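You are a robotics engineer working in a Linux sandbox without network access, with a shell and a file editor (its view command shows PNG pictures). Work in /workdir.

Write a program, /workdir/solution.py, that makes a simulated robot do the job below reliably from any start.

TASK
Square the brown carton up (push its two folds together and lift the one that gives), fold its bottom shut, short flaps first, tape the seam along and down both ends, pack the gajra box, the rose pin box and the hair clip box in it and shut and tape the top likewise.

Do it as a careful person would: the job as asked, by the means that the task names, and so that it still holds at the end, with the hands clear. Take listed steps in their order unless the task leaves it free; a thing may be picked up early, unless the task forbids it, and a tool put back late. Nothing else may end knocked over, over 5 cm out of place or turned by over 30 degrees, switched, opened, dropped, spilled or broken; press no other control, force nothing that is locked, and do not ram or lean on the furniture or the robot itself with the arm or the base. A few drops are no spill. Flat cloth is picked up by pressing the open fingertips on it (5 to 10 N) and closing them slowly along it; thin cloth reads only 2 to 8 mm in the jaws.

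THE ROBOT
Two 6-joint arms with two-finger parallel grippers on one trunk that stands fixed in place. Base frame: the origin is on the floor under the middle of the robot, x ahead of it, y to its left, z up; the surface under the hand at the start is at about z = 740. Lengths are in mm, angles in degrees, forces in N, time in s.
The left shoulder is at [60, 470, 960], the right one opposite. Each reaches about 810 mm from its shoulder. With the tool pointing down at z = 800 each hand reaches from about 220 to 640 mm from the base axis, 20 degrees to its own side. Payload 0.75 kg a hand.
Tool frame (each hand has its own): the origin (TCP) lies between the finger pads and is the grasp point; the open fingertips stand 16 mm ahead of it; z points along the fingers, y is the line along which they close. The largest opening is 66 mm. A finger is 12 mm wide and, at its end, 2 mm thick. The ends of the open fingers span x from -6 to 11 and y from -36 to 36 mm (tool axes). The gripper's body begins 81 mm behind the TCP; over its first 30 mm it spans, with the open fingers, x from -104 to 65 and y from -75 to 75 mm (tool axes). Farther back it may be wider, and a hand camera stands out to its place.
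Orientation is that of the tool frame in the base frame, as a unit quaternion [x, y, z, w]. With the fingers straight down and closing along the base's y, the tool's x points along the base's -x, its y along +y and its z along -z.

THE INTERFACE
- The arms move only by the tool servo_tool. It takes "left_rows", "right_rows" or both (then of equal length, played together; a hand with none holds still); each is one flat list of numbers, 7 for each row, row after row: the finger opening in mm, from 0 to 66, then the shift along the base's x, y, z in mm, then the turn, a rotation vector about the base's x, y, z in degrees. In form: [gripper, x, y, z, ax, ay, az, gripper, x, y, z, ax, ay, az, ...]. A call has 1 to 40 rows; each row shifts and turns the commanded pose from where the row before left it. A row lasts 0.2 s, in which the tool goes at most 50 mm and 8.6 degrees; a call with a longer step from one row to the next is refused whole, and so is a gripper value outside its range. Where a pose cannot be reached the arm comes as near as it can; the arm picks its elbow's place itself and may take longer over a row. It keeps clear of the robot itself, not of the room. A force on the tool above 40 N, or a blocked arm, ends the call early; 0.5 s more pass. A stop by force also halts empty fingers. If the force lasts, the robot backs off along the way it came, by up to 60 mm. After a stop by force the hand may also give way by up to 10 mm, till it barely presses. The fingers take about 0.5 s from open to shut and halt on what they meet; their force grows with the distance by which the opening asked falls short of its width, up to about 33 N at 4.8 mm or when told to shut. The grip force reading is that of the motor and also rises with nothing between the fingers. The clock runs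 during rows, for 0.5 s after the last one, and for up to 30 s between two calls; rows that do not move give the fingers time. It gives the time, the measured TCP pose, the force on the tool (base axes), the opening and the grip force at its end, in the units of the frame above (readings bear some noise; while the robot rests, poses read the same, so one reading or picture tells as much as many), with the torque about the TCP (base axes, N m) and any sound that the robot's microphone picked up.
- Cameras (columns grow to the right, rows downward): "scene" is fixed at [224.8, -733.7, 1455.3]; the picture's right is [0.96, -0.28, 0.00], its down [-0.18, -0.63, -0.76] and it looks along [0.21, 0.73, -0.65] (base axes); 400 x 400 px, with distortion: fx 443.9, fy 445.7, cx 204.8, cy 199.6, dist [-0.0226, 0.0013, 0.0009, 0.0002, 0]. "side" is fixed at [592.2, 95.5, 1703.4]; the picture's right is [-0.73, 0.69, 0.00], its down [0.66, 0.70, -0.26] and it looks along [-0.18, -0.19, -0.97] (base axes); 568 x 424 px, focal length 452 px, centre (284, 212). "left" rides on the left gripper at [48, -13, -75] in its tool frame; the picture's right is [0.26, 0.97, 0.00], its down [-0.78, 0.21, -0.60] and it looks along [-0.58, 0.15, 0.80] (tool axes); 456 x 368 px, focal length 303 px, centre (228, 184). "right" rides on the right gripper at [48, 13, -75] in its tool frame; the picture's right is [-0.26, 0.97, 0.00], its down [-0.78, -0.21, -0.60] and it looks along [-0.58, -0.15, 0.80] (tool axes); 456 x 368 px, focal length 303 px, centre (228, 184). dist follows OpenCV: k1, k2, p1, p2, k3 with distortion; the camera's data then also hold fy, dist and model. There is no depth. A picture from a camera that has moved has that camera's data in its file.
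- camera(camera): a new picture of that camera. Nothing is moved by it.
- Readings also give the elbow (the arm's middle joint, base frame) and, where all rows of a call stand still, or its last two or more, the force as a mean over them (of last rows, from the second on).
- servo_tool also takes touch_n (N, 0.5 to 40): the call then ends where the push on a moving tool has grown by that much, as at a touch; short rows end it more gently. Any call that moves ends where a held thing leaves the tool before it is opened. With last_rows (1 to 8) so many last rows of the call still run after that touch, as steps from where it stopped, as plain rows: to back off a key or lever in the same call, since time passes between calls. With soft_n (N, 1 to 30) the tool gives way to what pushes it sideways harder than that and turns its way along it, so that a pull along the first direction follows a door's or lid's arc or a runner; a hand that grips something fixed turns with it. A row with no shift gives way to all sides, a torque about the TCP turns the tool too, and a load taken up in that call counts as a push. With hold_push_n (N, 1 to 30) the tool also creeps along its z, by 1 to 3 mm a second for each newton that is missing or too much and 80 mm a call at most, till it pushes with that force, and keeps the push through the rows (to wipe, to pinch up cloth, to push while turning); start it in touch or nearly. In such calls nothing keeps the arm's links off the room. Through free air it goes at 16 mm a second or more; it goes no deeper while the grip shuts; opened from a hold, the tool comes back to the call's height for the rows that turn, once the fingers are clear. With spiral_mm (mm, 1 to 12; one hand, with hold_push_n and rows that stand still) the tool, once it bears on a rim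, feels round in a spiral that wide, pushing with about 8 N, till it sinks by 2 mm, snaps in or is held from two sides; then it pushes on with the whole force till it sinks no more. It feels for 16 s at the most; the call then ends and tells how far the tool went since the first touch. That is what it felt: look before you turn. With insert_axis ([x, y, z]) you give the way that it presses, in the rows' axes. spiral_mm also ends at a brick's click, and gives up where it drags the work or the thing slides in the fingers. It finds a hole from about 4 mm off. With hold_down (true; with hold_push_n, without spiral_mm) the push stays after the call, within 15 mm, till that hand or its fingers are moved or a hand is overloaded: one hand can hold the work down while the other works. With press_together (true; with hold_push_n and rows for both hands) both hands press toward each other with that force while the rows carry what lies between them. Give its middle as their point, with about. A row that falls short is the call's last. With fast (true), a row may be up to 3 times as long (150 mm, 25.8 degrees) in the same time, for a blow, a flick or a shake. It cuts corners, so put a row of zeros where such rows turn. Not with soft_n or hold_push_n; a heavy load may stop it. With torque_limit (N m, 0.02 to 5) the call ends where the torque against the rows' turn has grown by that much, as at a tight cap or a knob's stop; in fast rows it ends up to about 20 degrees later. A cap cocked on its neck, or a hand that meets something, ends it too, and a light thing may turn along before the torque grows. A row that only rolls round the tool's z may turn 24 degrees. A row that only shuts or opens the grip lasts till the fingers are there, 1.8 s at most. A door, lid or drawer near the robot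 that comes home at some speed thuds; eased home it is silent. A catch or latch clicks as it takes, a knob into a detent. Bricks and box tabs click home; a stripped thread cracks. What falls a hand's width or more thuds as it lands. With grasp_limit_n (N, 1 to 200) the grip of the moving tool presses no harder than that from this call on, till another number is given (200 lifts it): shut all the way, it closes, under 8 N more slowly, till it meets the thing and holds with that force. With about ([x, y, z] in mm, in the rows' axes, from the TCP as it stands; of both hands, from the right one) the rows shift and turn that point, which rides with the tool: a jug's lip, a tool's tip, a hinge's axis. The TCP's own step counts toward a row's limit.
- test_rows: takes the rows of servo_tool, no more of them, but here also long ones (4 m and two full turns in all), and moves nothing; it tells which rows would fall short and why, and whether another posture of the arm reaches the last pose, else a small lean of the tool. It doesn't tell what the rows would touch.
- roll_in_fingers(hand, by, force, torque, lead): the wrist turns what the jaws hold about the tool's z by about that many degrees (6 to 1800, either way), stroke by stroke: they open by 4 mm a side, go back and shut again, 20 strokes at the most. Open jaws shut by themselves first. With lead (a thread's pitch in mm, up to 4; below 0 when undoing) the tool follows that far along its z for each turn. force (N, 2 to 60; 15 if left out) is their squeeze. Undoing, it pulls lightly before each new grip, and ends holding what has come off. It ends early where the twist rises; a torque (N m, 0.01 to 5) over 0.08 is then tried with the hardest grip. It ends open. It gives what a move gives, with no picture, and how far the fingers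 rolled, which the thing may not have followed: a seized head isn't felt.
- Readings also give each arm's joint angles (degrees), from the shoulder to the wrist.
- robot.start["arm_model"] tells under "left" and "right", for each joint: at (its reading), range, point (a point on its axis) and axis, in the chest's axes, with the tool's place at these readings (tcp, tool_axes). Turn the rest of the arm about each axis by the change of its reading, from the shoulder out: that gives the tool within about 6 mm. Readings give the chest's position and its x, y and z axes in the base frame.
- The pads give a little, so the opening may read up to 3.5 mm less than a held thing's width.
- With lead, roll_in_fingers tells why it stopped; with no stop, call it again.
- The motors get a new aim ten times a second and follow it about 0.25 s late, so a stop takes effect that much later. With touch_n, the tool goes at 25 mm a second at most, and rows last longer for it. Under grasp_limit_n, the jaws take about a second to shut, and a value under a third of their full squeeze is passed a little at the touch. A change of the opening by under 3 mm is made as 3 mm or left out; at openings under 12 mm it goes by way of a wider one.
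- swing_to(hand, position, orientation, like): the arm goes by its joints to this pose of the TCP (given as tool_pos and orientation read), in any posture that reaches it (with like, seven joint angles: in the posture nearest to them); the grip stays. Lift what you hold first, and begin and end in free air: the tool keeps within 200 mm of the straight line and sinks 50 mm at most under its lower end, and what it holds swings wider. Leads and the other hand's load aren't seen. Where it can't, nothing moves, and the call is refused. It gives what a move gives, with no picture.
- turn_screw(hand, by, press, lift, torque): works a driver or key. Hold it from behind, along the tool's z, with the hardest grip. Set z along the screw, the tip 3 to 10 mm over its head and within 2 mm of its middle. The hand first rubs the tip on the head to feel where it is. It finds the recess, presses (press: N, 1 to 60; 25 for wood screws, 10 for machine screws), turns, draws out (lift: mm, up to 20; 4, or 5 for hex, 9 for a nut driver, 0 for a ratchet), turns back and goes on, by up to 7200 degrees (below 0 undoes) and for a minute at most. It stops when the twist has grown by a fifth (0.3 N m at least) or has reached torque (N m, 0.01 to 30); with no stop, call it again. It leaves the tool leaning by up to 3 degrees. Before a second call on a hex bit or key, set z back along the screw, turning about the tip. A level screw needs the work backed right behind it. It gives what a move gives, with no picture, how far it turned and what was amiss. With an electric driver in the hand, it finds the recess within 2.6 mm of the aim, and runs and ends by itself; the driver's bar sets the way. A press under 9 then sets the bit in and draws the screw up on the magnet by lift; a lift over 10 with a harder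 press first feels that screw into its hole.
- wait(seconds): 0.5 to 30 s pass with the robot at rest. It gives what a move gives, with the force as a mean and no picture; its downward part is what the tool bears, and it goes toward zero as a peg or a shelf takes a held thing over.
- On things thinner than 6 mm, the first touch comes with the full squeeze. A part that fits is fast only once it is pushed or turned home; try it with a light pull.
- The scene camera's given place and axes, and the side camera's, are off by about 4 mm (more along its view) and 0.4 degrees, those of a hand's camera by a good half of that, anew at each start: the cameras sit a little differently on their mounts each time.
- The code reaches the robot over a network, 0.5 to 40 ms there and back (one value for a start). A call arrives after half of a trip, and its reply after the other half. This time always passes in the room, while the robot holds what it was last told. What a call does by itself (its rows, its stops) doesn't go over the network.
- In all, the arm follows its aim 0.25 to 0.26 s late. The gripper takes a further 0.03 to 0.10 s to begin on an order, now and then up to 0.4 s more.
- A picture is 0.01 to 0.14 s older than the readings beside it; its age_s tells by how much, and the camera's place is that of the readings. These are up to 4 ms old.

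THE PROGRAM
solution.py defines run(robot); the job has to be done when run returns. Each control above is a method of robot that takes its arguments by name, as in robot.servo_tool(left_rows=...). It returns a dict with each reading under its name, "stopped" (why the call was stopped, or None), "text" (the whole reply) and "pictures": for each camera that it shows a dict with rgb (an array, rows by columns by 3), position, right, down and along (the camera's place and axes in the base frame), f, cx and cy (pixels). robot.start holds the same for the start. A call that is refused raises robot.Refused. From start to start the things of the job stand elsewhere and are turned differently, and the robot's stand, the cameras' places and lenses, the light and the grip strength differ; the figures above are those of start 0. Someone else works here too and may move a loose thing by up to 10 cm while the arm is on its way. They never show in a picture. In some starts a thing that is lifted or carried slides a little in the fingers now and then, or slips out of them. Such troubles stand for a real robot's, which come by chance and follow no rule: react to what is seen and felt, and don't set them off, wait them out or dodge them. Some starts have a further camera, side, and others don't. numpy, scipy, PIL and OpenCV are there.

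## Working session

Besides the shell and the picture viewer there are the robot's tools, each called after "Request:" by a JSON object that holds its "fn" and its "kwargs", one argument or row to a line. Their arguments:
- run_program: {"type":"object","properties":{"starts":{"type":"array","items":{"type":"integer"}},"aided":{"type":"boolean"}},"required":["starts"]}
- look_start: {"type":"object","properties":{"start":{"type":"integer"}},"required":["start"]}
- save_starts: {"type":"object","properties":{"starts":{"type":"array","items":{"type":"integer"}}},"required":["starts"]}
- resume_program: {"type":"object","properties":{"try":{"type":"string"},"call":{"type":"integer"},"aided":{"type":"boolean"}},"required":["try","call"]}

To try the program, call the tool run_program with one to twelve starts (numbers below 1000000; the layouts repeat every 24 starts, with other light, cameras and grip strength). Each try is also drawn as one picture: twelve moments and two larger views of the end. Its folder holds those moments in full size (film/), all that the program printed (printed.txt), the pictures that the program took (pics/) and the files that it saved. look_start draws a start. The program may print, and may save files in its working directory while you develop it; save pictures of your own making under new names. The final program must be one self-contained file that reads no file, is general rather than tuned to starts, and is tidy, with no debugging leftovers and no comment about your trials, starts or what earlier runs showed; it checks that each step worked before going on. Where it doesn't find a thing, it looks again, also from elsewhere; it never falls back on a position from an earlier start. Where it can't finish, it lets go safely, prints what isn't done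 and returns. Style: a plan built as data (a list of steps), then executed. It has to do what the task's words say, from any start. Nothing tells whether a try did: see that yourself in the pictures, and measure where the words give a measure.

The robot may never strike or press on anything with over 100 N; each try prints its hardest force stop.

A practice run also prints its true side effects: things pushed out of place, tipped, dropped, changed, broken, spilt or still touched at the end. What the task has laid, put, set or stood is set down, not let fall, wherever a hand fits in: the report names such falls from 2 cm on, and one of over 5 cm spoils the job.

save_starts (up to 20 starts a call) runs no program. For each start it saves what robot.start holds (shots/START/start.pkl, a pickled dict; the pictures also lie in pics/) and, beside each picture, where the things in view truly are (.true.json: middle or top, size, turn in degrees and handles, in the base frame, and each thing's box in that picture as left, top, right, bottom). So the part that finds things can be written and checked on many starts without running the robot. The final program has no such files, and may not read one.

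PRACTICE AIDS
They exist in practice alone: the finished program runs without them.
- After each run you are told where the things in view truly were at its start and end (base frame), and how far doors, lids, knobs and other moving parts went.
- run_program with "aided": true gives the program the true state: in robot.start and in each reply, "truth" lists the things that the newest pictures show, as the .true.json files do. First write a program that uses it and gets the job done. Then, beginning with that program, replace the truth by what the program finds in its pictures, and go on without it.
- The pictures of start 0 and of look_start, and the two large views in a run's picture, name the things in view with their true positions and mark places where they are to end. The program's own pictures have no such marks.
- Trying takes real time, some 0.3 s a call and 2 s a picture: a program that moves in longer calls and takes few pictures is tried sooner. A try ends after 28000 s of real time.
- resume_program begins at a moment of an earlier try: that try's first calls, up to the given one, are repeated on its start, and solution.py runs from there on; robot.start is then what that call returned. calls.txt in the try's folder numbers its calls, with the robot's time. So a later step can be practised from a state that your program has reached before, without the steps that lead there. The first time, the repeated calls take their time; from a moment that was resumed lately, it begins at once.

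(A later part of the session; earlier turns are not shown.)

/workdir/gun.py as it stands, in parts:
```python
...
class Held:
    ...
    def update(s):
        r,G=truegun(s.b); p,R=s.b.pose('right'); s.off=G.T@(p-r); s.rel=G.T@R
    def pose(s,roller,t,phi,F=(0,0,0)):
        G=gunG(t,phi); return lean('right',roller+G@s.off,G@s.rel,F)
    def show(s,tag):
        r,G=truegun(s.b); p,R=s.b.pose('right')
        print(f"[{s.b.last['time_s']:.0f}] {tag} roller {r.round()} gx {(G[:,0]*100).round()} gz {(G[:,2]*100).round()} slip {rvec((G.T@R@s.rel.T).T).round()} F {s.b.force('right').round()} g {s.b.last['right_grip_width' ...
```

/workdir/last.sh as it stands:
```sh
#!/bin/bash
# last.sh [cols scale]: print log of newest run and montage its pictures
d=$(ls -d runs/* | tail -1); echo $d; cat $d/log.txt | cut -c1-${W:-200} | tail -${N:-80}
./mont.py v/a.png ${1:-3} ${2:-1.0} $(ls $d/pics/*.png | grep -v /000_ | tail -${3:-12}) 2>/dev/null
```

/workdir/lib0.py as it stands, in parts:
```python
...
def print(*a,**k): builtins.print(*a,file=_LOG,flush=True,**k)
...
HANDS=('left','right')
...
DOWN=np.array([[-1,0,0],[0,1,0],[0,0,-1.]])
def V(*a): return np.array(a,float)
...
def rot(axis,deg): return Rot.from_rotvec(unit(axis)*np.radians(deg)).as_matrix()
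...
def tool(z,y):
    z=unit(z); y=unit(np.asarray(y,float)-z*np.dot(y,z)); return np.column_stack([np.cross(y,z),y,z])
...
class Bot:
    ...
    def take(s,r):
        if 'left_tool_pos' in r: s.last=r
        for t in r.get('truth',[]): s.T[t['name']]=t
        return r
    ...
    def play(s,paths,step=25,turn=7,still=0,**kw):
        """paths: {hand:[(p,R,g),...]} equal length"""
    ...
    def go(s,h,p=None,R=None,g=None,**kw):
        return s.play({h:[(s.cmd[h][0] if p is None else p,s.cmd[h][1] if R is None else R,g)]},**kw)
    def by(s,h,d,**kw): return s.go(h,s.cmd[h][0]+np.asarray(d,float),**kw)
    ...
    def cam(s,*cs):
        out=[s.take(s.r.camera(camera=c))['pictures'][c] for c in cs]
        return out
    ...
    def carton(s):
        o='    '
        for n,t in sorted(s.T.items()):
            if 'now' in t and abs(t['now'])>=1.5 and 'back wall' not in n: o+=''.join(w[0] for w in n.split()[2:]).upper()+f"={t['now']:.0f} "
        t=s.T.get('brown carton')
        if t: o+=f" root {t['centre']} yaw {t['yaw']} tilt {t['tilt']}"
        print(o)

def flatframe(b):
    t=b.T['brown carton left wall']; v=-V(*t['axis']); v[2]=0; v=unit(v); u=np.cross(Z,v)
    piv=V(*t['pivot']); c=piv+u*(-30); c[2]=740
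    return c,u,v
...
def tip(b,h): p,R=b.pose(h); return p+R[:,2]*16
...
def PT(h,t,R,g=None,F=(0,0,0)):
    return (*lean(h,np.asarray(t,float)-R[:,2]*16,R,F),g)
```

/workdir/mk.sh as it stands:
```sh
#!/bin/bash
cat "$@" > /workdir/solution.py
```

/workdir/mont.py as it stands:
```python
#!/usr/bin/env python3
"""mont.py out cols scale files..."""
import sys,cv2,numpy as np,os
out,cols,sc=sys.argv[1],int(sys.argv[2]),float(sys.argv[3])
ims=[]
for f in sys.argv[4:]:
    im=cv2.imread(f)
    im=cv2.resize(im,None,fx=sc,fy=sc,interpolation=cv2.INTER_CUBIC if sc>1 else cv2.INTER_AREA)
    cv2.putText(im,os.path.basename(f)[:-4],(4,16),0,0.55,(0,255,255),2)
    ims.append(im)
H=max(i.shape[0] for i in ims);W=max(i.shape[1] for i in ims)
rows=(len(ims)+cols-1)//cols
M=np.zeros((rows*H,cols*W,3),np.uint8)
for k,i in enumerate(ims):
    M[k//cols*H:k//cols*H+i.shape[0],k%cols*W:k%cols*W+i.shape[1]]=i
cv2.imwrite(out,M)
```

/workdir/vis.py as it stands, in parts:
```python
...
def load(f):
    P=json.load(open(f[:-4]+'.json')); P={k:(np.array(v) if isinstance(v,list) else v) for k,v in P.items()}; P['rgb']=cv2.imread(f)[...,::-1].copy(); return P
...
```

```bash
cd /workdir; ./last.sh 2 1.7 4
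```

```text
runs/013_start12
[24] start roller [ 470. -130.  848.] gx [ 37.  48. -79.] gz [ 35. -86. -37.] slip [0. 0. 0.] F [ 0. -0. -3.] g 19.7
[26] up roller [ 477. -157.  885.] gx [ 52.  -3. -85.] gz [   1. -100.    4.] slip [0. 0. 0.] F [ 0.  0. -6.] g 19.7
[469.4 -69.8 925.1] [ 42.8  77.6  44.8 143.4  82.2  23.9]
[470.6 -69.8 914.9] [ 42.8  49.8  54.3  52.5  47.3 -89.1]
[32]  roller [ 477. -157.  885.] gx [ 52.  -3. -85.] gz [   1. -100.    4.] slip [0. 0. 0.] F [ 1.  0. -6.] g 19.7
[469.4 -76.  888.8] None
[470.6 -80.6 879.5] [  40.8   57.4   63.9  103.9   49.8 -137.5]
[34]  roller [ 477. -157.  885.] gx [ 52.  -3. -85.] gz [   1. -100.    4.] slip [0. 0. 0.] F [ 1.  0. -6.] g 19.7
[519.6 -87.  925.1] None
[520.6 -87.8 914.9] None
[419.4 -87.8 925.1] [  58.9   66.6   70.1 -174.2   83.8  -20.1]
   extra {'left hand out of reach, approached as far as the arm can': 'row 9 (row 9: joint 2 at its end (1 is at the shoulder); short by 0.0 mm and 3.0 degrees)'}
   STOPPED None
   extra {'left hand out of reach, approached as far as the arm can': 'row 1 (row 1: joint 2 at its end (1 is at the shoulder); short by 1.0 mm and 3.0 degrees)'}
   STOPPED None
[37]  roller [ 477. -157.  885.] gx [ 52.  -3. -85.] gz [   1. -100.    4.] slip [0. 0. 0.] F [ 0.  0. -7.] g 19.7
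```

View /workdir/v/a.png

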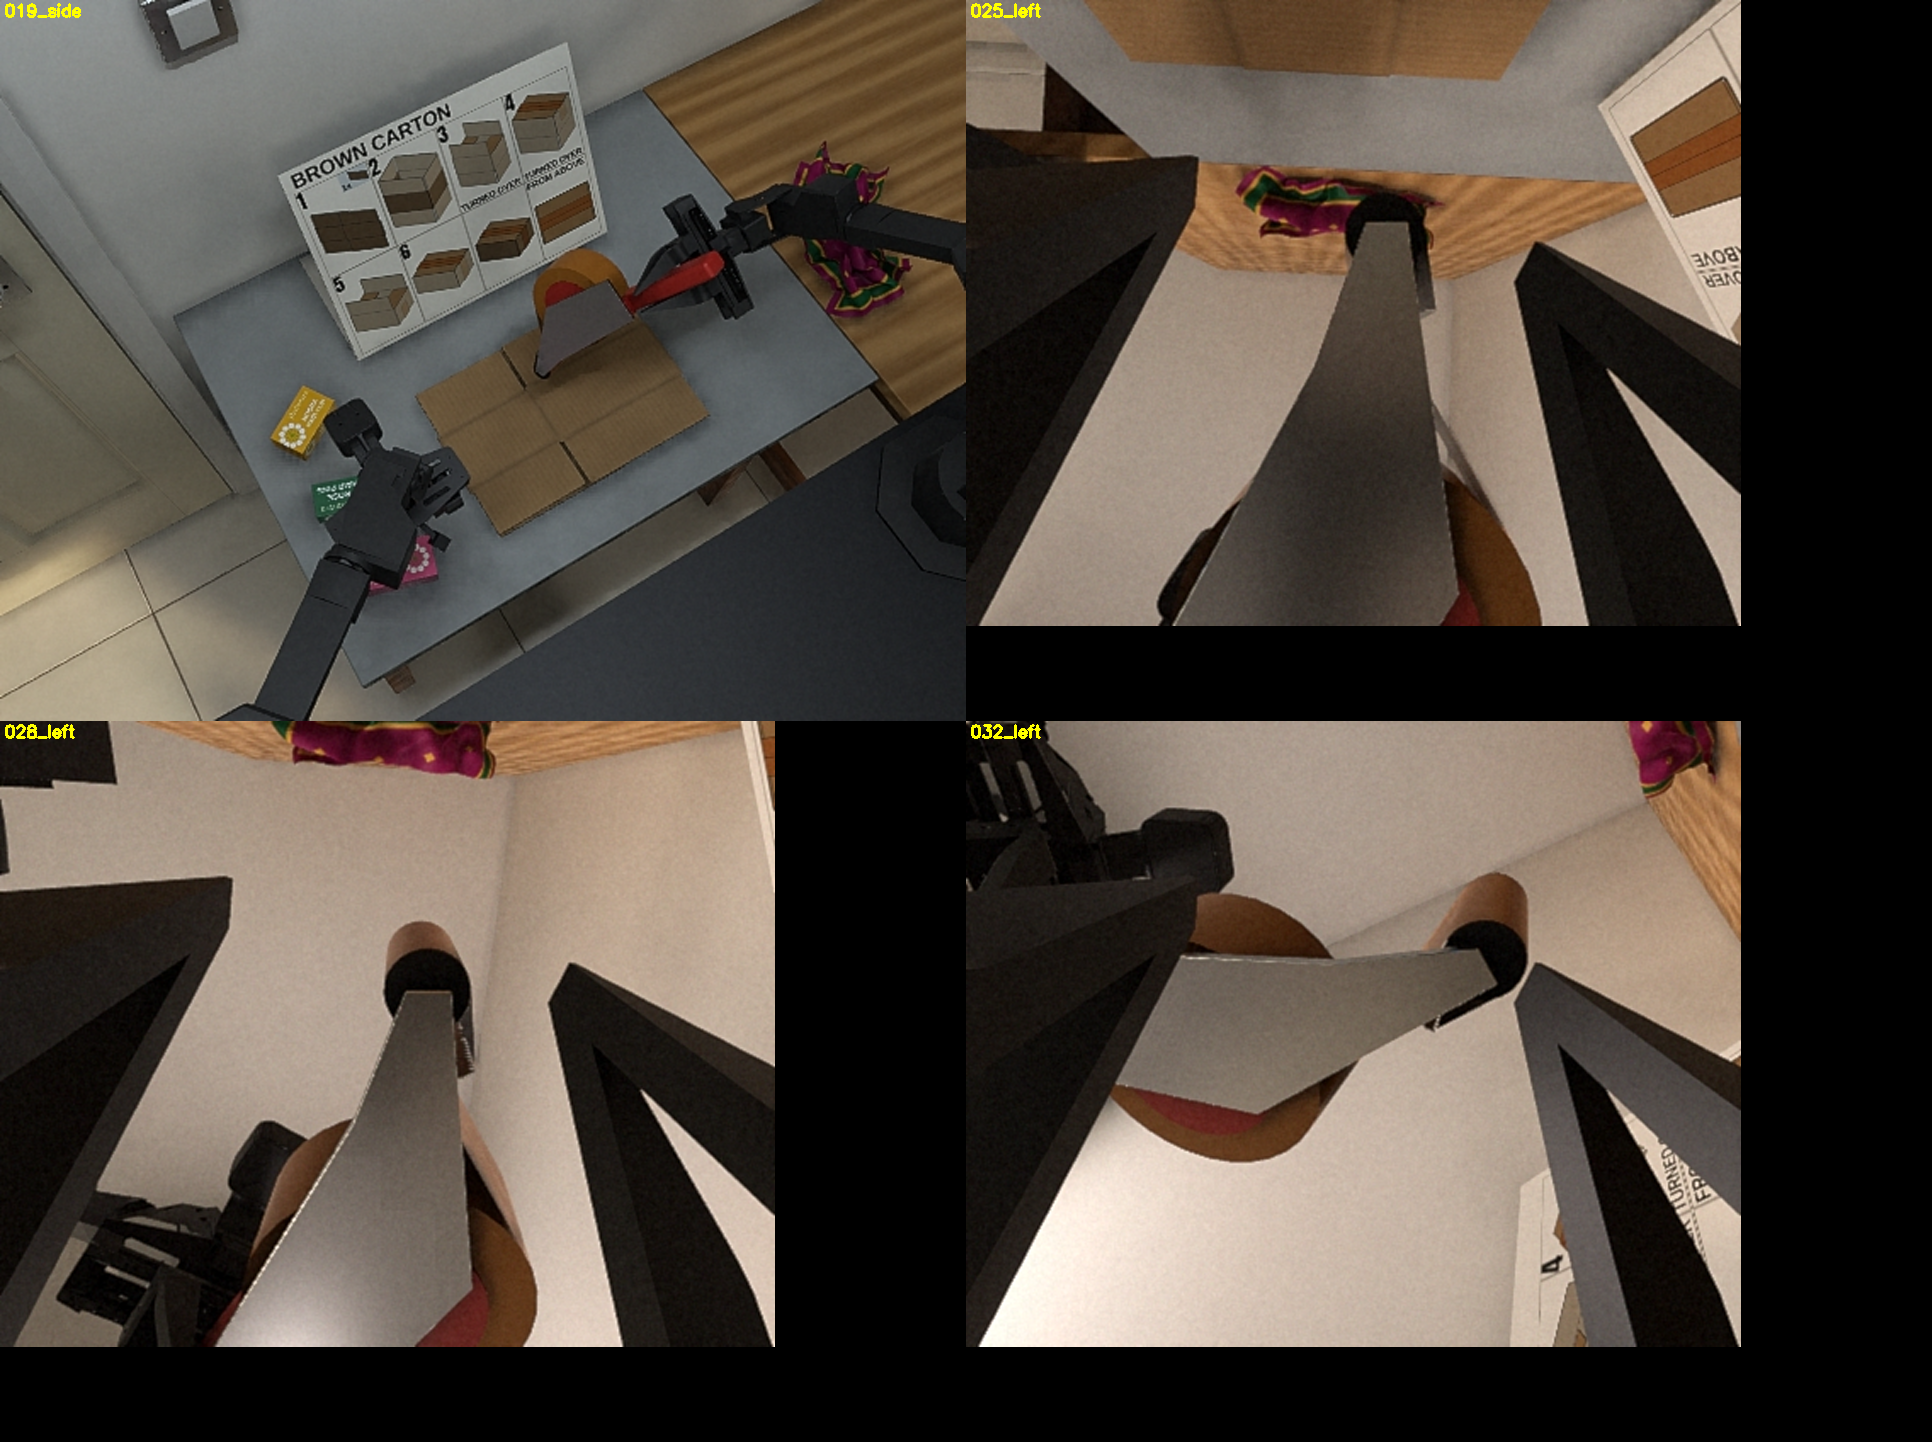

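```bash
cd /workdir; sed -n '1,8p' e7.py | head -7 >> lib0.py; tail -8 lib0.py; cat > e6.py <<'E'
def run(robot):
    b=Bot(robot); b.cam('side'); t=-X
    H=Held(b); H.show('start')
    RL=rot(X,-25)@DOWN@rot(Z,90)
    b.play({'left':[PT('left',V(443,10,800),RL,66),PT('left',V(443,10,752),RL,66,-Z*8)]},step=15)
    for y,phi,F in [(-120,10,12),(-190,10,22),(-260,30,12)]:
        b.go('right',*H.pose(V(520,y,800),t,phi),still=3); b.cam('side'); H.show('above'); H.update()
        b.go('right',*H.pose(V(520,y,775),t,phi),still=1)
        b.go('right',*H.pose(V(520,y,762),t,phi,-Z*F),still=8,step=4); H.show(f'press {F}')
        for x in (480,430,380):
            b.go('right',*H.pose(V(x,y,762),t,phi,-Z*F),still=2,step=5); H.show(f'draw')
        b.go('right',*H.pose(V(370,y,820),t,phi),still=3,step=5); H.show(f'lift'); b.carton()
        b.cam('left')
    b.cam('side','scene')
E
./mk.sh lib0.py gun.py e6.py
```

```text
    return (*lean(h,np.asarray(t,float)-R[:,2]*16,R,F),g)
def camat(h,target,along,dist,down):
    """tool pose so that the hand camera looks at target"""
    s=-1 if h=='left' else 1
    cp=V(48,13*s,-75); al=unit(V(-.58,-.15*s,.80)); dn=V(-.78,-.21*s,-.60); dn=unit(dn-al*np.dot(al,dn))
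    C=np.column_stack([np.cross(dn,al),dn,al]); a=unit(along); d=unit(np.asarray(down,float)-a*np.dot(a,down))
    R=np.column_stack([np.cross(d,a),d,a])@C.T
    return target-a*dist-R@cp,R
```

Request:
{"fn": "resume_program", "kwargs": {
  "try": "011_start12",
  "call": 13,
  "aided": true
}}

```text
start 12: the program ran to its end; ended at 92 s after 31 calls; force stops 0; side effects: carton left is still touched; tape gun is still touched; picture: runs/014_start12/film.png
truly, at the start (base frame, mm): brown carton middle [443.0, -66.0, 742.0], turned -90.0 degrees; gajra box middle [363.0, 180.0, 758.0], turned 73.0 degrees; brown carton inside top [403.0, -66.0, 813.0], turned -90.0 degrees; rose pin box middle [469.0, 170.0, 755.0], turned 72.0 degrees; hair clip box middle [594.0, 182.0, 757.0], turned -57.0 degrees; brown carton back bottom flap middle [362.0, -206.0, 751.0], turned to 0.0 degrees (shut 90.0, open 0.0); brown carton front bottom flap middle [362.0, -66.0, 742.0], turned to 0.0 degrees (shut 90.0, open 0.0); brown carton left bottom flap middle [366.0, -36.0, 748.0], turned to 0.0 degrees (shut 90.0, open 0.0); brown carton back wall middle [443.0, -206.0, 751.0], turned to 178.0 degrees (shut 90.0, open 0.0); brown carton left wall middle [443.0, -36.0, 748.0], turned to 2.0 degrees (shut 90.0, open 0.0); brown carton back top flap middle [524.0, -206.0, 751.0], turned to 0.0 degrees (shut 90.0, open 0.0); brown carton front top flap middle [524.0, -66.0, 742.0], turned to 0.0 degrees (shut 90.0, open 0.0); brown carton left top flap middle [520.0, -36.0, 748.0], turned to 0.0 degrees (shut 90.0, open 0.0); red tape gun middle [462.0, -437.0, 769.0], turned 2.0 degrees
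truly, at the end (base frame, mm): brown carton middle [447.0, -70.0, 742.0], turned -91.0 degrees; gajra box middle [363.0, 180.0, 758.0], turned 73.0 degrees; brown carton inside top [407.0, -69.0, 814.0], turned -91.0 degrees; rose pin box middle [469.0, 170.0, 755.0], turned 72.0 degrees; hair clip box middle [594.0, 182.0, 757.0], turned -57.0 degrees; brown carton left wall middle [447.0, -40.0, 748.0], turned to 2.0 degrees (shut 90.0, open 0.0); red tape gun middle [338.0, -262.0, 964.0], turned 2.0 degrees; brown carton left bottom flap middle [370.0, -39.0, 748.0], turned to 0.0 degrees (shut 90.0, open 0.0); brown carton left top flap middle [525.0, -41.0, 748.0], turned to 0.2 degrees (shut 90.0, open 0.0); brown carton front bottom flap middle [366.0, -69.0, 742.0], turned to 0.0 degrees (shut 90.0, open 0.0); brown carton front top flap middle [528.0, -71.0, 742.0], turned to 0.0 degrees (shut 90.0, open 0.0); brown carton back wall middle [445.0, -210.0, 751.0], turned to 178.0 degrees (shut 90.0, open 0.0); brown carton back bottom flap middle [363.0, -209.0, 750.0], turned to 0.5 degrees (shut 90.0, open 0.0); brown carton back top flap middle [526.0, -211.0, 750.0], turned to 0.5 degrees (shut 90.0, open 0.0); carton leaflet middle [742.0, -136.0, 873.0], turned -90.0 degrees
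truly, parts that move: brown carton back bottom flap turns from 90 (shut) to 0 (open) degrees: 0 at the start, 0 to 0.5 on the way, 0.5 at the end; brown carton front bottom flap turns from 90 (shut) to 0 (open) degrees: 0 at the start, 0 to 0 on the way, 0 at the end; brown carton left bottom flap turns from 90 (shut) to 0 (open) degrees: 0 at the start, 0 to 0 on the way, 0 at the end; brown carton back wall turns from 90 (shut) to 0 (open) degrees: 178 at the start, 178 to 178 on the way, 178 at the end; brown carton left wall turns from 90 (shut) to 0 (open) degrees: 2 at the start, 2 to 2 on the way, 2 at the end; brown carton back top flap turns from 90 (shut) to 0 (open) degrees: 0 at the start, 0 to 0.7 on the way, 0.5 at the end; brown carton front top flap turns from 90 (shut) to 0 (open) degrees: 0 at the start, 0 to 0 on the way, 0 at the end; brown carton left top flap turns from 90 (shut) to 0 (open) degrees: 0 at the start, 0 to 0.3 on the way, 0.2 at the end
```

```bash
cd /workdir; ./last.sh 3 1.0 6
```

```text
runs/014_start12
[24] start roller [ 470. -130.  848.] gx [ 37.  48. -79.] gz [ 35. -86. -37.] slip [0. 0. 0.] F [ 0. -0. -3.] g 19.7
[31] above roller [ 526. -130.  788.] gx [ 21.  -5. -98.] gz [  -5. -100.    4.] slip [ 2. -2.  2.] F [-4. -2. -4.] g 19.7
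[36] press 12 roller [ 516. -119.  764.] gx [ 18.  -0. -98.] gz [   2. -100.    1.] slip [-0. -0. -1.] F [-2.  1. 16.] g 19.7
[39] draw roller [ 502. -121.  764.] gx [ 27.   0. -96.] gz [   5. -100.    1.] slip [-2.  1.  3.] F [ 4.  3. 13.] g 19.7
[42] draw roller [ 458. -127.  764.] gx [ 28.   0. -96.] gz [   5. -100.    1.] slip [-2.  1.  4.] F [ 3.  0. 12.] g 19.7
[45] draw roller [ 404. -126.  764.] gx [ 28.   0. -96.] gz [   5. -100.    1.] slip [-2.  1.  4.] F [ 3.  1. 10.] g 19.7
[49] lift roller [ 381. -127.  807.] gx [ 22.  -1. -97.] gz [   5. -100.    2.] slip [-3.  1.  4.] F [ 1.  0. -6.] g 19.7
    LW=2 RW=2  root [447.0, -70.0, 742.0] yaw -91.0 tilt 0
[52] above roller [ 524. -191.  793.] gx [ 21.  -0. -98.] gz [   2. -100.    1.] slip [-1.  0.  3.] F [-4. -1. -4.] g 19.7
[58] press 22 roller [ 517. -194.  765.] gx [ 18.  -2. -98.] gz [   1. -100.    2.] slip [ 1. -0. -1.] F [ 1.  1. 26.] g 19.7
[61] draw roller [ 512. -199.  765.] gx [ 32.  -1. -95.] gz [   4. -100.    3.] slip [-0.  1.  5.] F [ 5.  2. 22.] g 21.5
[64] draw roller [ 480. -219.  765.] gx [ 42.  -8. -91.] gz [ 10. -99.  13.] slip [-5. -2. 11.] F [ 4.  1. 16.] g 24.1
[67] draw roller [ 428. -221.  765.] gx [ 41.  -9. -91.] gz [  9. -99.  13.] slip [-4. -3. 11.] F [ 3.  1. 14.] g 24.1
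[72] lift roller [ 354. -222.  817.] gx [ 10. -15. -98.] gz [ -4. -99.  14.] slip [ 1. -8. -3.] F [ 0.  0. -6.] g 19.7
    LW=2 RW=2  root [447.0, -70.0, 742.0] yaw -91.0 tilt 0
[74] above roller [ 496. -277.  802.] gx [ 44. -10. -89.] gz [  -2. -100.   10.] slip [-1. -6. -3.] F [-3. -0. -4.] g 19.7
[79] press 12 roller [ 523. -257.  764.] gx [ 55.   2. -83.] gz [   5. -100.    1.] slip [-1.  1.  2.] F [-1. -0.  8.] g 19.4
[82] draw roller [ 489. -260.  765.] gx [ 56.   2. -83.] gz [   5. -100.    1.] slip [-1.  1.  3.] F [ 3. -0.  5.] g 19.7
[85] draw roller [ 438. -261.  764.] gx [ 56.   2. -83.] gz [   5. -100.    1.] slip [-1.  1.  3.] F [ 3. -0.  3.] g 19.7
[88] draw roller [ 384. -261.  764.] gx [ 55.   2. -84.] gz [   5. -100.    1.] slip [-1.  2.  3.] F [ 3. -0.  1.] g 19.7
[92] lift roller [ 369. -260.  817.] gx [ 53.   1. -85.] gz [   2. -100.   -1.] slip [-0.  1.  3.] F [ 0. -0. -7.] g 19.4
    LW=2 RW=2  root [447.0, -70.0, 742.0] yaw -91.0 tilt 0
```

View /workdir/v/a.png

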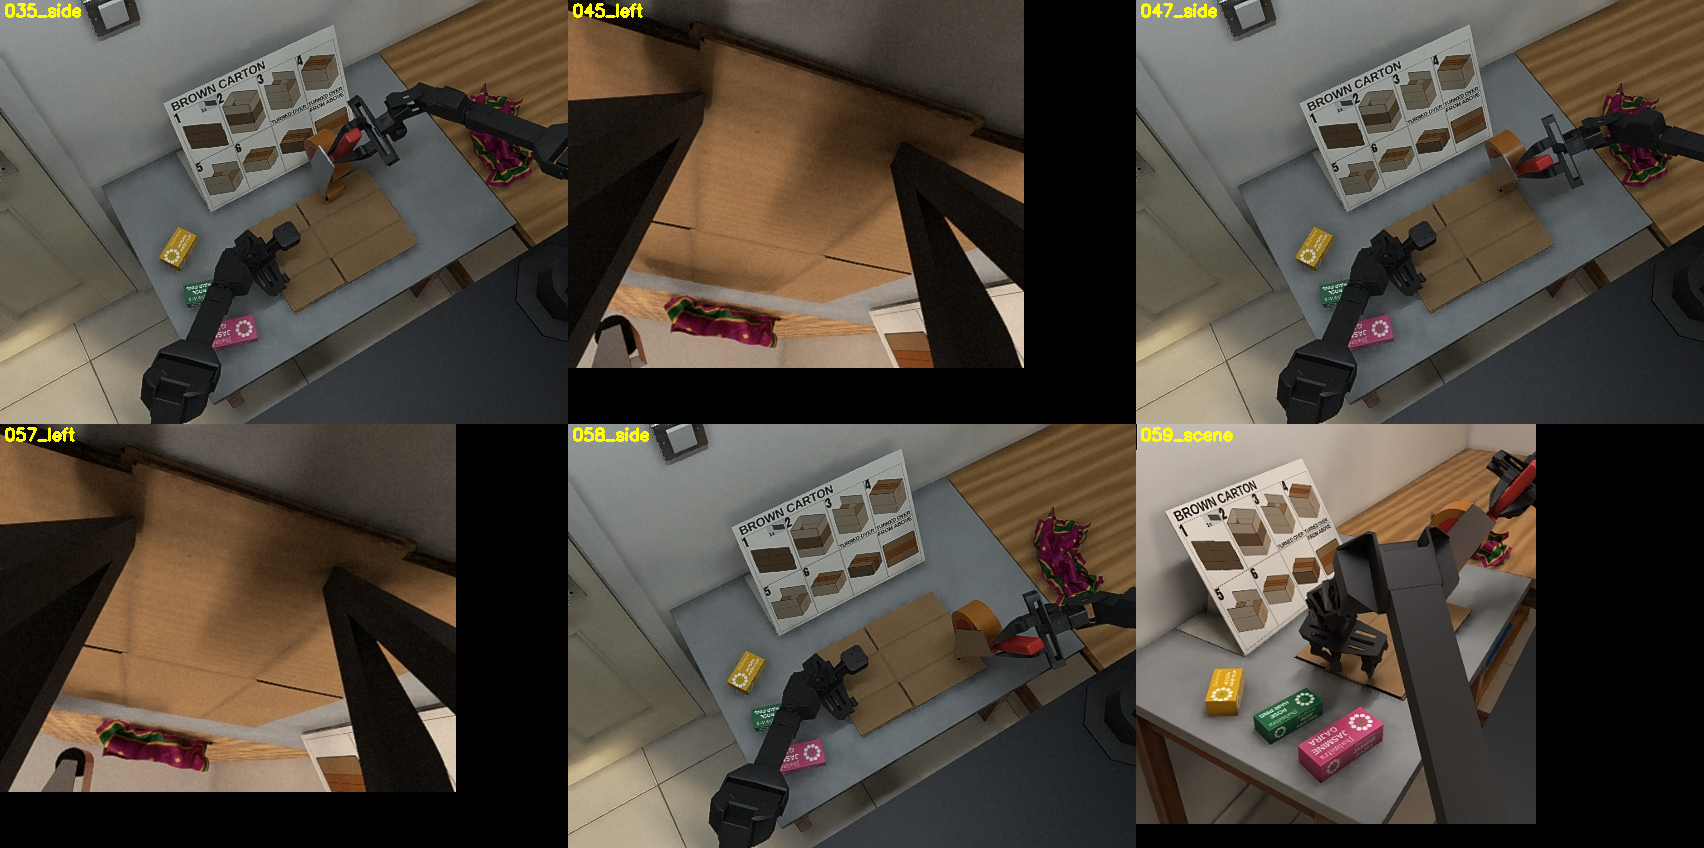

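```bash
cd /workdir
cat > e6.py <<'E'
def run(robot):
    b=Bot(robot); b.cam('side'); t=-X
    H=Held(b); H.show('start')
    b.go('left',V(400,200,950),DOWN)
    for y,phi,F in [(-36,30,10)]:
        b.go('right',*H.pose(V(445,y,800),t,phi),still=3); b.cam('side'); H.show('above'); H.update()
        b.go('right',*H.pose(V(445,y,775),t,phi),still=1)
        b.go('right',*H.pose(V(445,y,762),t,phi,-Z*F),still=8,step=4); H.show(f'press {F}')
        for x in (420,390,350):
            b.go('right',*H.pose(V(x,y,762),t,phi,-Z*F),still=2,step=5); H.show(f'draw')
        b.cam('side')
        b.go('right',*H.pose(V(340,y,820),t,phi),still=3,step=5); H.show(f'lift'); b.carton()
    b.cam('side','scene')
E
./mk.sh lib0.py gun.py e6.py
```

```text
(no output)
```

Request:
{"fn": "resume_program", "kwargs": {
  "try": "011_start12",
  "call": 13,
  "aided": true
}}

```text
start 12: the program ran to its end; ended at 44 s after 13 calls; force stops 0; side effects: tape gun is still touched; picture: runs/015_start12/film.png
truly, at the start (base frame, mm): brown carton middle [443.0, -66.0, 742.0], turned -90.0 degrees; gajra box middle [363.0, 180.0, 758.0], turned 73.0 degrees; brown carton inside top [403.0, -66.0, 813.0], turned -90.0 degrees; rose pin box middle [469.0, 170.0, 755.0], turned 72.0 degrees; hair clip box middle [594.0, 182.0, 757.0], turned -57.0 degrees; brown carton back bottom flap middle [362.0, -206.0, 751.0], turned to 0.0 degrees (shut 90.0, open 0.0); brown carton front bottom flap middle [362.0, -66.0, 742.0], turned to 0.0 degrees (shut 90.0, open 0.0); brown carton left bottom flap middle [366.0, -36.0, 748.0], turned to 0.0 degrees (shut 90.0, open 0.0); brown carton back wall middle [443.0, -206.0, 751.0], turned to 178.0 degrees (shut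 90.0, open 0.0); brown carton left wall middle [443.0, -36.0, 748.0], turned to 2.0 degrees (shut 90.0, open 0.0); brown carton back top flap middle [524.0, -206.0, 751.0], turned to 0.0 degrees (shut 90.0, open 0.0); brown carton front top flap middle [524.0, -66.0, 742.0], turned to 0.0 degrees (shut 90.0, open 0.0); brown carton left top flap middle [520.0, -36.0, 748.0], turned to 0.0 degrees (shut 90.0, open 0.0); red tape gun middle [462.0, -437.0, 769.0], turned 2.0 degrees
truly, at the end (base frame, mm): brown carton middle [443.0, -66.0, 742.0], turned -90.0 degrees; gajra box middle [363.0, 180.0, 758.0], turned 73.0 degrees; brown carton inside top [403.0, -66.0, 813.0], turned -90.0 degrees; rose pin box middle [469.0, 170.0, 755.0], turned 72.0 degrees; hair clip box middle [594.0, 182.0, 757.0], turned -57.0 degrees; red tape gun middle [321.0, -44.0, 956.0], turned -4.0 degrees; brown carton left bottom flap middle [366.0, -36.0, 748.0], turned to 0.4 degrees (shut 90.0, open 0.0); brown carton front bottom flap middle [362.0, -66.0, 742.0], turned to 0.0 degrees (shut 90.0, open 0.0); brown carton left wall middle [443.0, -36.0, 748.0], turned to 2.0 degrees (shut 90.0, open 0.0); brown carton back bottom flap middle [362.0, -206.0, 751.0], turned to 0.0 degrees (shut 90.0, open 0.0); brown carton left top flap middle [520.0, -36.0, 748.0], turned to 0.0 degrees (shut 90.0, open 0.0); brown carton back wall middle [443.0, -206.0, 751.0], turned to 178.0 degrees (shut 90.0, open 0.0); brown carton front top flap middle [524.0, -66.0, 742.0], turned to 0.0 degrees (shut 90.0, open 0.0); brown carton back top flap middle [524.0, -206.0, 751.0], turned to 0.0 degrees (shut 90.0, open 0.0)
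truly, parts that move: brown carton back bottom flap turns from 90 (shut) to 0 (open) degrees: 0 at the start, 0 to 0 on the way, 0 at the end; brown carton front bottom flap turns from 90 (shut) to 0 (open) degrees: 0 at the start, 0 to 0 on the way, 0 at the end; brown carton left bottom flap turns from 90 (shut) to 0 (open) degrees: 0 at the start, 0 to 0.4 on the way, 0.4 at the end; brown carton back wall turns from 90 (shut) to 0 (open) degrees: 178 at the start, 178 to 178 on the way, 178 at the end; brown carton left wall turns from 90 (shut) to 0 (open) degrees: 2 at the start, 2 to 2 on the way, 2 at the end; brown carton back top flap turns from 90 (shut) to 0 (open) degrees: 0 at the start, 0 to 0 on the way, 0 at the end; brown carton front top flap turns from 90 (shut) to 0 (open) degrees: 0 at the start, 0 to 0 on the way, 0 at the end; brown carton left top flap turns from 90 (shut) to 0 (open) degrees: 0 at the start, 0 to 0 on the way, 0 at the end
```

```bash
cd /workdir; ./last.sh 3 1.0 3
```

```text
runs/015_start12
[24] start roller [ 470. -130.  848.] gx [ 37.  48. -79.] gz [ 35. -86. -37.] slip [0. 0. 0.] F [ 0. -0. -3.] g 19.7
[28] above roller [455. -34. 803.] gx [ 56.   0. -83.] gz [   2. -100.    1.] slip [-1.  1.  4.] F [-2. -2. -3.] g 19.7
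[33] press 10 roller [453. -40. 761.] gx [ 55.  -2. -83.] gz [   1. -100.    3.] slip [ 1. -1.  2.] F [-1.  1.  6.] g 19.7
[35] draw roller [441. -46. 762.] gx [ 58.  -3. -81.] gz [  -1. -100.    3.] slip [ 1. -0.  4.] F [2. 2. 5.] g 19.7
[37] draw roller [409. -47. 761.] gx [ 58.  -3. -82.] gz [  -1. -100.    3.] slip [1. 0. 4.] F [2. 2. 4.] g 19.7
[40] draw roller [371. -48. 762.] gx [ 58.  -3. -81.] gz [  -1. -100.    3.] slip [1. 0. 4.] F [2. 2. 3.] g 19.7
[44] lift roller [357. -50. 810.] gx [ 55.  -4. -83.] gz [  -3. -100.    3.] slip [2. 0. 4.] F [ 0.  0. -6.] g 19.7
    LW=2 RW=2  root [443.0, -66.0, 742.0] yaw -90.0 tilt 0
```

View /workdir/v/a.png

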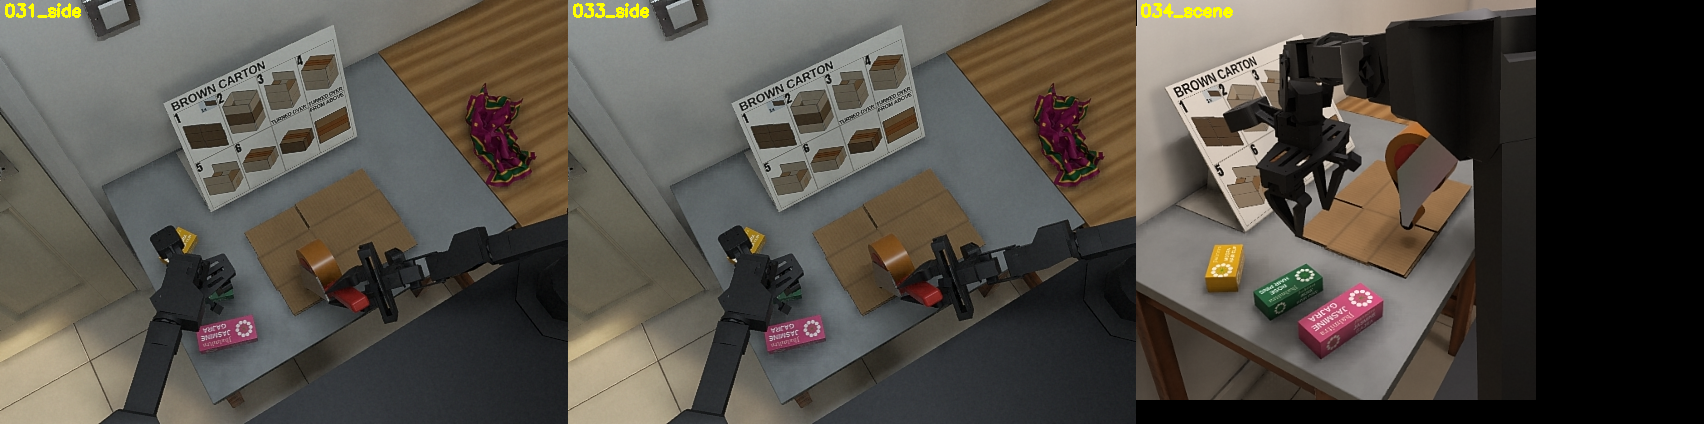

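```bash
cd /workdir
cat > e2.py <<'E'
def wall(b):
    for n,k in (('left',0),('right',0)):
        t=b.T.get(f'brown carton {n} wall')
        if t: return t['now']
def run(robot):
    b=Bot(robot)
    c,u,v=flatframe(b); print(c,u,v)
    def RLf(t): return rot(v,-t)@tool(-Z,u)
    RL=RLf(28); RR=rot(v,5)@tool(-Z,-v)
    L=c+u*180; R=c-u*192
    b.play({'left':[PT('left',L+Z*100,RL,0),PT('left',L+Z*25,RL)],'right':[PT('right',R+Z*100,RR,40),PT('right',R+Z*25,RR)]},still=3)
    for h in HANDS:
        b.by(h,[0,0,-45],touch_n=4,step=3); b.show('touch'); print(tip(b,h))
    for F in (2,10,14,18,22,26,30):
        b.play({'left':[PT('left',c+u*173+Z*1,RL,0,-u*F)],'right':[PT('right',c-u*177+Z*(8+F*.7),RR,40,u*F)]},step=4,still=3); b.show(f'in {F}'); b.carton()
        if wall(b)>5: break
    def corner(a,sh=0): return c+u*(-34-sh-140*np.cos(np.radians(a)))+Z*(3+140*np.sin(np.radians(a)))
    for a,sh,tl,F in [(20,0,28,8),(30,0,28,5),(40,10,30,3),(55,30,35,3),(70,40,44,2)]:
        b.play({'left':[PT('left',c+u*(173-sh)+Z*2,RLf(tl),0,-u*F)],'right':[PT('right',corner(a,sh)-u*12-Z*20,RR,40,u*F)]},step=5,still=3); b.show(f'arc {a}'); b.carton()
    b.cam('side')
    b.play({'right':[PT('right',corner(55,sh)-u*12-Z*20,RR),PT('right',corner(30,sh)-u*30+Z*10,RR)]},step=5,still=3); b.carton()
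    b.by('left',u*20+Z*120); b.carton()
    b.take(robot.wait(seconds=5)); b.carton()
    b.take(robot.wait(seconds=25)); b.carton(); b.cam('scene','side')
E
./mk.sh lib0.py e2.py
```

```text
(no output)
```

Request:
{"fn": "run_program", "kwargs": {
  "starts": [12],
  "aided": true
}}

```text
start 12: the program ran to its end; ended at 69 s after 19 calls; force stops 0; side effects: none; picture: runs/016_start12/film.png
truly, at the start (base frame, mm): brown carton middle [443.0, -66.0, 742.0], turned -90.0 degrees; gajra box middle [363.0, 180.0, 758.0], turned 73.0 degrees; brown carton inside top [403.0, -66.0, 813.0], turned -90.0 degrees; rose pin box middle [469.0, 170.0, 755.0], turned 72.0 degrees; hair clip box middle [594.0, 182.0, 757.0], turned -57.0 degrees; brown carton back bottom flap middle [362.0, -206.0, 751.0], turned to 0.0 degrees (shut 90.0, open 0.0); brown carton front bottom flap middle [362.0, -66.0, 742.0], turned to 0.0 degrees (shut 90.0, open 0.0); brown carton left bottom flap middle [366.0, -36.0, 748.0], turned to 0.0 degrees (shut 90.0, open 0.0); brown carton back wall middle [443.0, -206.0, 751.0], turned to 178.0 degrees (shut 90.0, open 0.0); brown carton left wall middle [443.0, -36.0, 748.0], turned to 2.0 degrees (shut 90.0, open 0.0); brown carton back top flap middle [524.0, -206.0, 751.0], turned to 0.0 degrees (shut 90.0, open 0.0); brown carton front top flap middle [524.0, -66.0, 742.0], turned to 0.0 degrees (shut 90.0, open 0.0); brown carton left top flap middle [520.0, -36.0, 748.0], turned to 0.0 degrees (shut 90.0, open 0.0); red tape gun middle [462.0, -437.0, 769.0], turned 2.0 degrees
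truly, at the end (base frame, mm): brown carton middle [455.0, -106.0, 742.0], turned -87.0 degrees; gajra box middle [363.0, 180.0, 758.0], turned 73.0 degrees; brown carton inside top [416.0, -108.0, 813.0], turned -87.0 degrees; rose pin box middle [475.0, 174.0, 755.0], turned 69.0 degrees; hair clip box middle [594.0, 182.0, 757.0], turned -57.0 degrees; red tape gun middle [462.0, -437.0, 769.0], turned 2.0 degrees; brown carton right wall middle [463.0, -272.0, 769.0], turned to 22.3 degrees (shut 90.0, open 0.0); brown carton right bottom flap middle [386.0, -275.0, 768.0], turned to 0.0 degrees (shut 90.0, open 0.0); brown carton left wall middle [454.0, -70.0, 772.0], turned to 22.3 degrees (shut 90.0, open 0.0); brown carton back wall middle [461.0, -236.0, 799.0], turned to 157.7 degrees (shut 90.0, open 0.0); brown carton back bottom flap middle [380.0, -239.0, 799.0], turned to 0.0 degrees (shut 90.0, open 0.0); brown carton left bottom flap middle [376.0, -74.0, 772.0], turned to 0.0 degrees (shut 90.0, open 0.0); brown carton right top flap middle [541.0, -268.0, 768.0], turned to -0.0 degrees (shut 90.0, open 0.0); brown carton left top flap middle [531.0, -67.0, 772.0], turned to 0.0 degrees (shut 90.0, open 0.0); brown carton back top flap middle [543.0, -232.0, 799.0], turned to 0.0 degrees (shut 90.0, open 0.0); brown carton front bottom flap middle [374.0, -110.0, 742.0], turned to 0.0 degrees (shut 90.0, open 0.0)
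truly, parts that move: brown carton back bottom flap turns from 90 (shut) to 0 (open) degrees: 0 at the start, 0 to 0 on the way, 0 at the end; brown carton front bottom flap turns from 90 (shut) to 0 (open) degrees: 0 at the start, 0 to 0 on the way, 0 at the end; brown carton left bottom flap turns from 90 (shut) to 0 (open) degrees: 0 at the start, 0 to 0 on the way, 0 at the end; brown carton back wall turns from 90 (shut) to 0 (open) degrees: 178 at the start, 117.8 to 178 on the way, 157.7 at the end; brown carton left wall turns from 90 (shut) to 0 (open) degrees: 2 at the start, 2 to 62.2 on the way, 22.3 at the end; brown carton back top flap turns from 90 (shut) to 0 (open) degrees: 0 at the start, 0 to 0 on the way, 0 at the end; brown carton front top flap turns from 90 (shut) to 0 (open) degrees: 0 at the start, 0 to 0 on the way, 0 at the end; brown carton left top flap turns from 90 (shut) to 0 (open) degrees: 0 at the start, 0 to 0 on the way, 0 at the end
```

```bash
cd /workdir; ./last.sh 3 1.0 3; tail -5 $(ls -d runs/* | tail -1)/calls.txt | cut -c1-150
```

```text
runs/016_start12
[ 443. -136.  740.] [ 0.  1. -0.] [ 1. -0.  0.]
   STOPPED stopped in row 10 (left hand): the force on the tool changed
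[6.9] touch: L [436  52 757] e[-7  1  0] F[-2  1  4] g0 R [ 441 -330  788] e[-2  0  7] F[-1  0  0] g40
[436.2  44.5 742.7]
   STOPPED stopped in row 13 (right hand): the force on the tool change
[10.1] touch: L [436  52 757] e[-7  1  0] F[-2  2  2] g0 R [ 444 -328  759] e[1 1 0] F[-1  0  6] g40
[ 443.2 -326.7  743. ]
[12.4] in 2: L [434  43 759] e[-4  5  2] F[-3  4  2] g0 R [ 436 -314  761] e[-6 -6 -5] F[-1 -2 -1] g40
    LW=2  root [443.0, -66.0, 742.0] yaw -90.0 tilt 0
[15.3] in 10: L [433  42 759] e[15 28 -4] F[-3 16  4] g0 R [ 435 -314  762] e[  0 -30 -11] F[  2 -14  -2] g40
    LW=2  root [442.0, -67.0, 742.0] yaw -90.0 tilt 0
[17.4] in 14: L [433  42 760] e[26 40 -8] F[-2 19  4] g0 R [ 435 -313  765] e[  4 -42 -13] F[  2 -17  -1] g40
    LW=2  root [442.0, -67.0, 743.0] yaw -90.0 tilt 1
[19.5] in 18: L [433  42 760] e[ 36  52 -11] F[-5 28  6] g0 R [ 437 -312  770] e[ 11 -53 -12] F[  3 -24  -1] g40
    LW=6  root [442.0, -67.0, 742.0] yaw -89.0 tilt 0
[22.4] arc 20: L [431  41 760] e[ 8 21 -3] F[-1  9  0] g0 R [ 436 -313  778] e[  0 -24 -11] F[ 1 -8 -2] g40
    LW=8  root [441.0, -68.0, 743.0] yaw -89.0 tilt 0
[24.6] arc 30: L [432  41 760] e[ 1 12 -1] F[-3  9  3] g0 R [ 438 -310  802] e[ -1 -21  -9] F[ 1 -8 -2] g40
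    LW=8  root [442.0, -68.0, 749.0] yaw -89.0 tilt 4
[26.5] arc 40: L [434  38 759] e[-1 12  1] F[-6 12  6] g0 R [ 439 -310  820] e[ -1 -19 -10] F[ 1 -7 -1] g40
    LW=8  root [444.0, -71.0, 755.0] yaw -89.0 tilt 8
[28.8] arc 55: L [443  25 757] e[ 8 18 -1] F[-3  9  3] g0 R [ 439 -297  846] e[ -1 -13  -9] F[ 0 -6  0] g40
    LW=41  root [455.0, -85.0, 742.0] yaw -88.0 tilt 0
[31.1] arc 70: L [443   4 772] e[ 5  2 17] F[-4  8 15] g0 R [ 447 -287  870] e[  7 -23  -1] F[-1 -9  7] g40
    LW=62  root [458.0, -106.0, 750.0] yaw -85.0 tilt 5
    LW=22  root [455.0, -106.0, 743.0] yaw -87.0 tilt 1
    LW=22  root [455.0, -106.0, 742.0] yaw -87.0 tilt 0
    LW=22  root [455.0, -106.0, 742.0] yaw -87.0 tilt 0
    LW=22  root [455.0, -106.0, 742.0] yaw -87.0 tilt 0
15 38.1 s servo_tool
16 43.6 s wait
17 69.1 s wait
18 69.2 s camera
19 69.2 s camera
```

View /workdir/v/a.png

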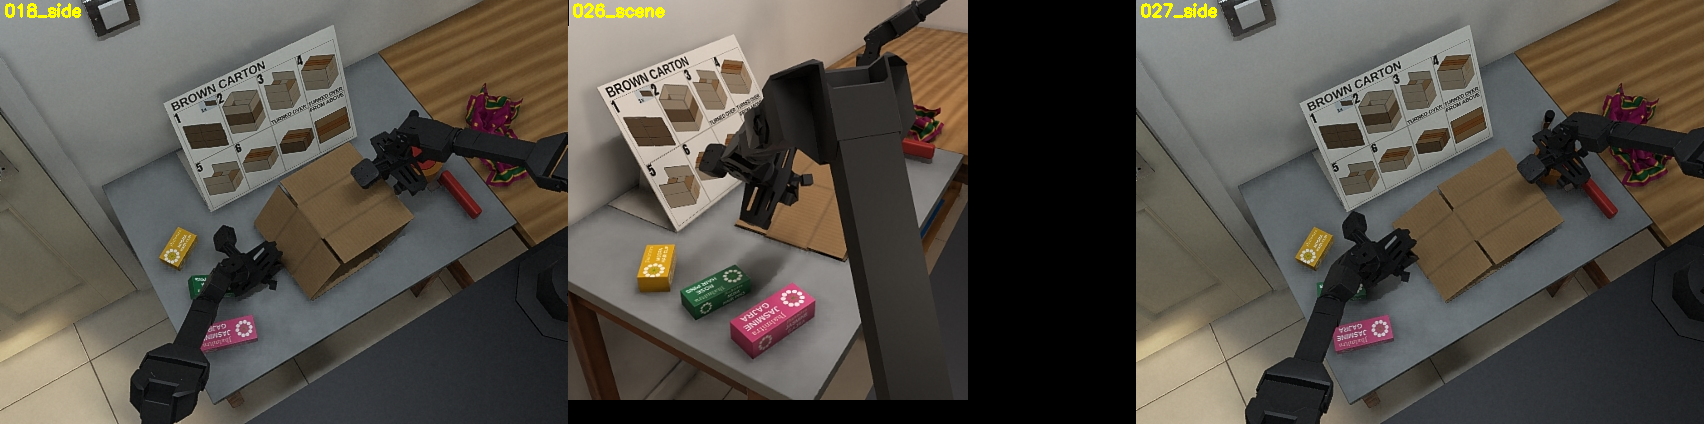

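```bash
cd /workdir; cat > lay.py <<'E'
import json,glob,numpy as np,cv2
def truth(s):
    T={}
    for f in glob.glob(f'shots/{s}/pics/*.true.json'):
        d=json.load(open(f)); d=d if isinstance(d,list) else d['things']
        for t in d: T[t['name']]=t
    return T
if __name__=='__main__':
  S=.42; ims=[]
  for s in range(24):
    T=truth(s); im=np.full((int(640*S),int(960*S),3),255,np.uint8)
    def px(p): return (int((300-p[1])*S),int((860-p[0])*S))
    def box(c,sz,yaw,col,th=1):
        a=np.radians(yaw); e=np.array([np.cos(a),np.sin(a)]); f=np.array([-e[1],e[0]]); c=np.array(c[:2])
        cv2.polylines(im,[np.array([px(c+e*sz[0]/2*i+f*sz[1]/2*j) for i,j in((1,1),(1,-1),(-1,-1),(-1,1))])],True,col,th)
    box([535,-190],[590,900],0,(150,150,150))
    for n,col in (('gajra box',(200,0,255)),('rose pin box',(0,150,0)),('hair clip box',(0,200,255)),('red tape gun',(0,0,255)),('carton leaflet',(0,0,0))):
        if n in T: box(T[n]['centre'],T[n]['size'],T[n]['yaw'],col,2)
    t=T['brown carton left wall']; v=-np.array(t['axis']); u=np.cross([0,0,1],v); c=np.array(t['pivot'])-u*30
    box(c,[340,231],np.degrees(np.arctan2(u[1],u[0])),(30,80,140),2); cv2.circle(im,px(c+u*170),4,(255,0,0),-1)
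    cv2.putText(im,str(s),(5,18),0,.6,(0,0,0),2); ims.append(im)
  cv2.imwrite('v/lay.png',np.vstack([np.hstack(ims[i*4:i*4+4]) for i in range(6)]))
E
python3 lay.py
```

```text
(no output)
```

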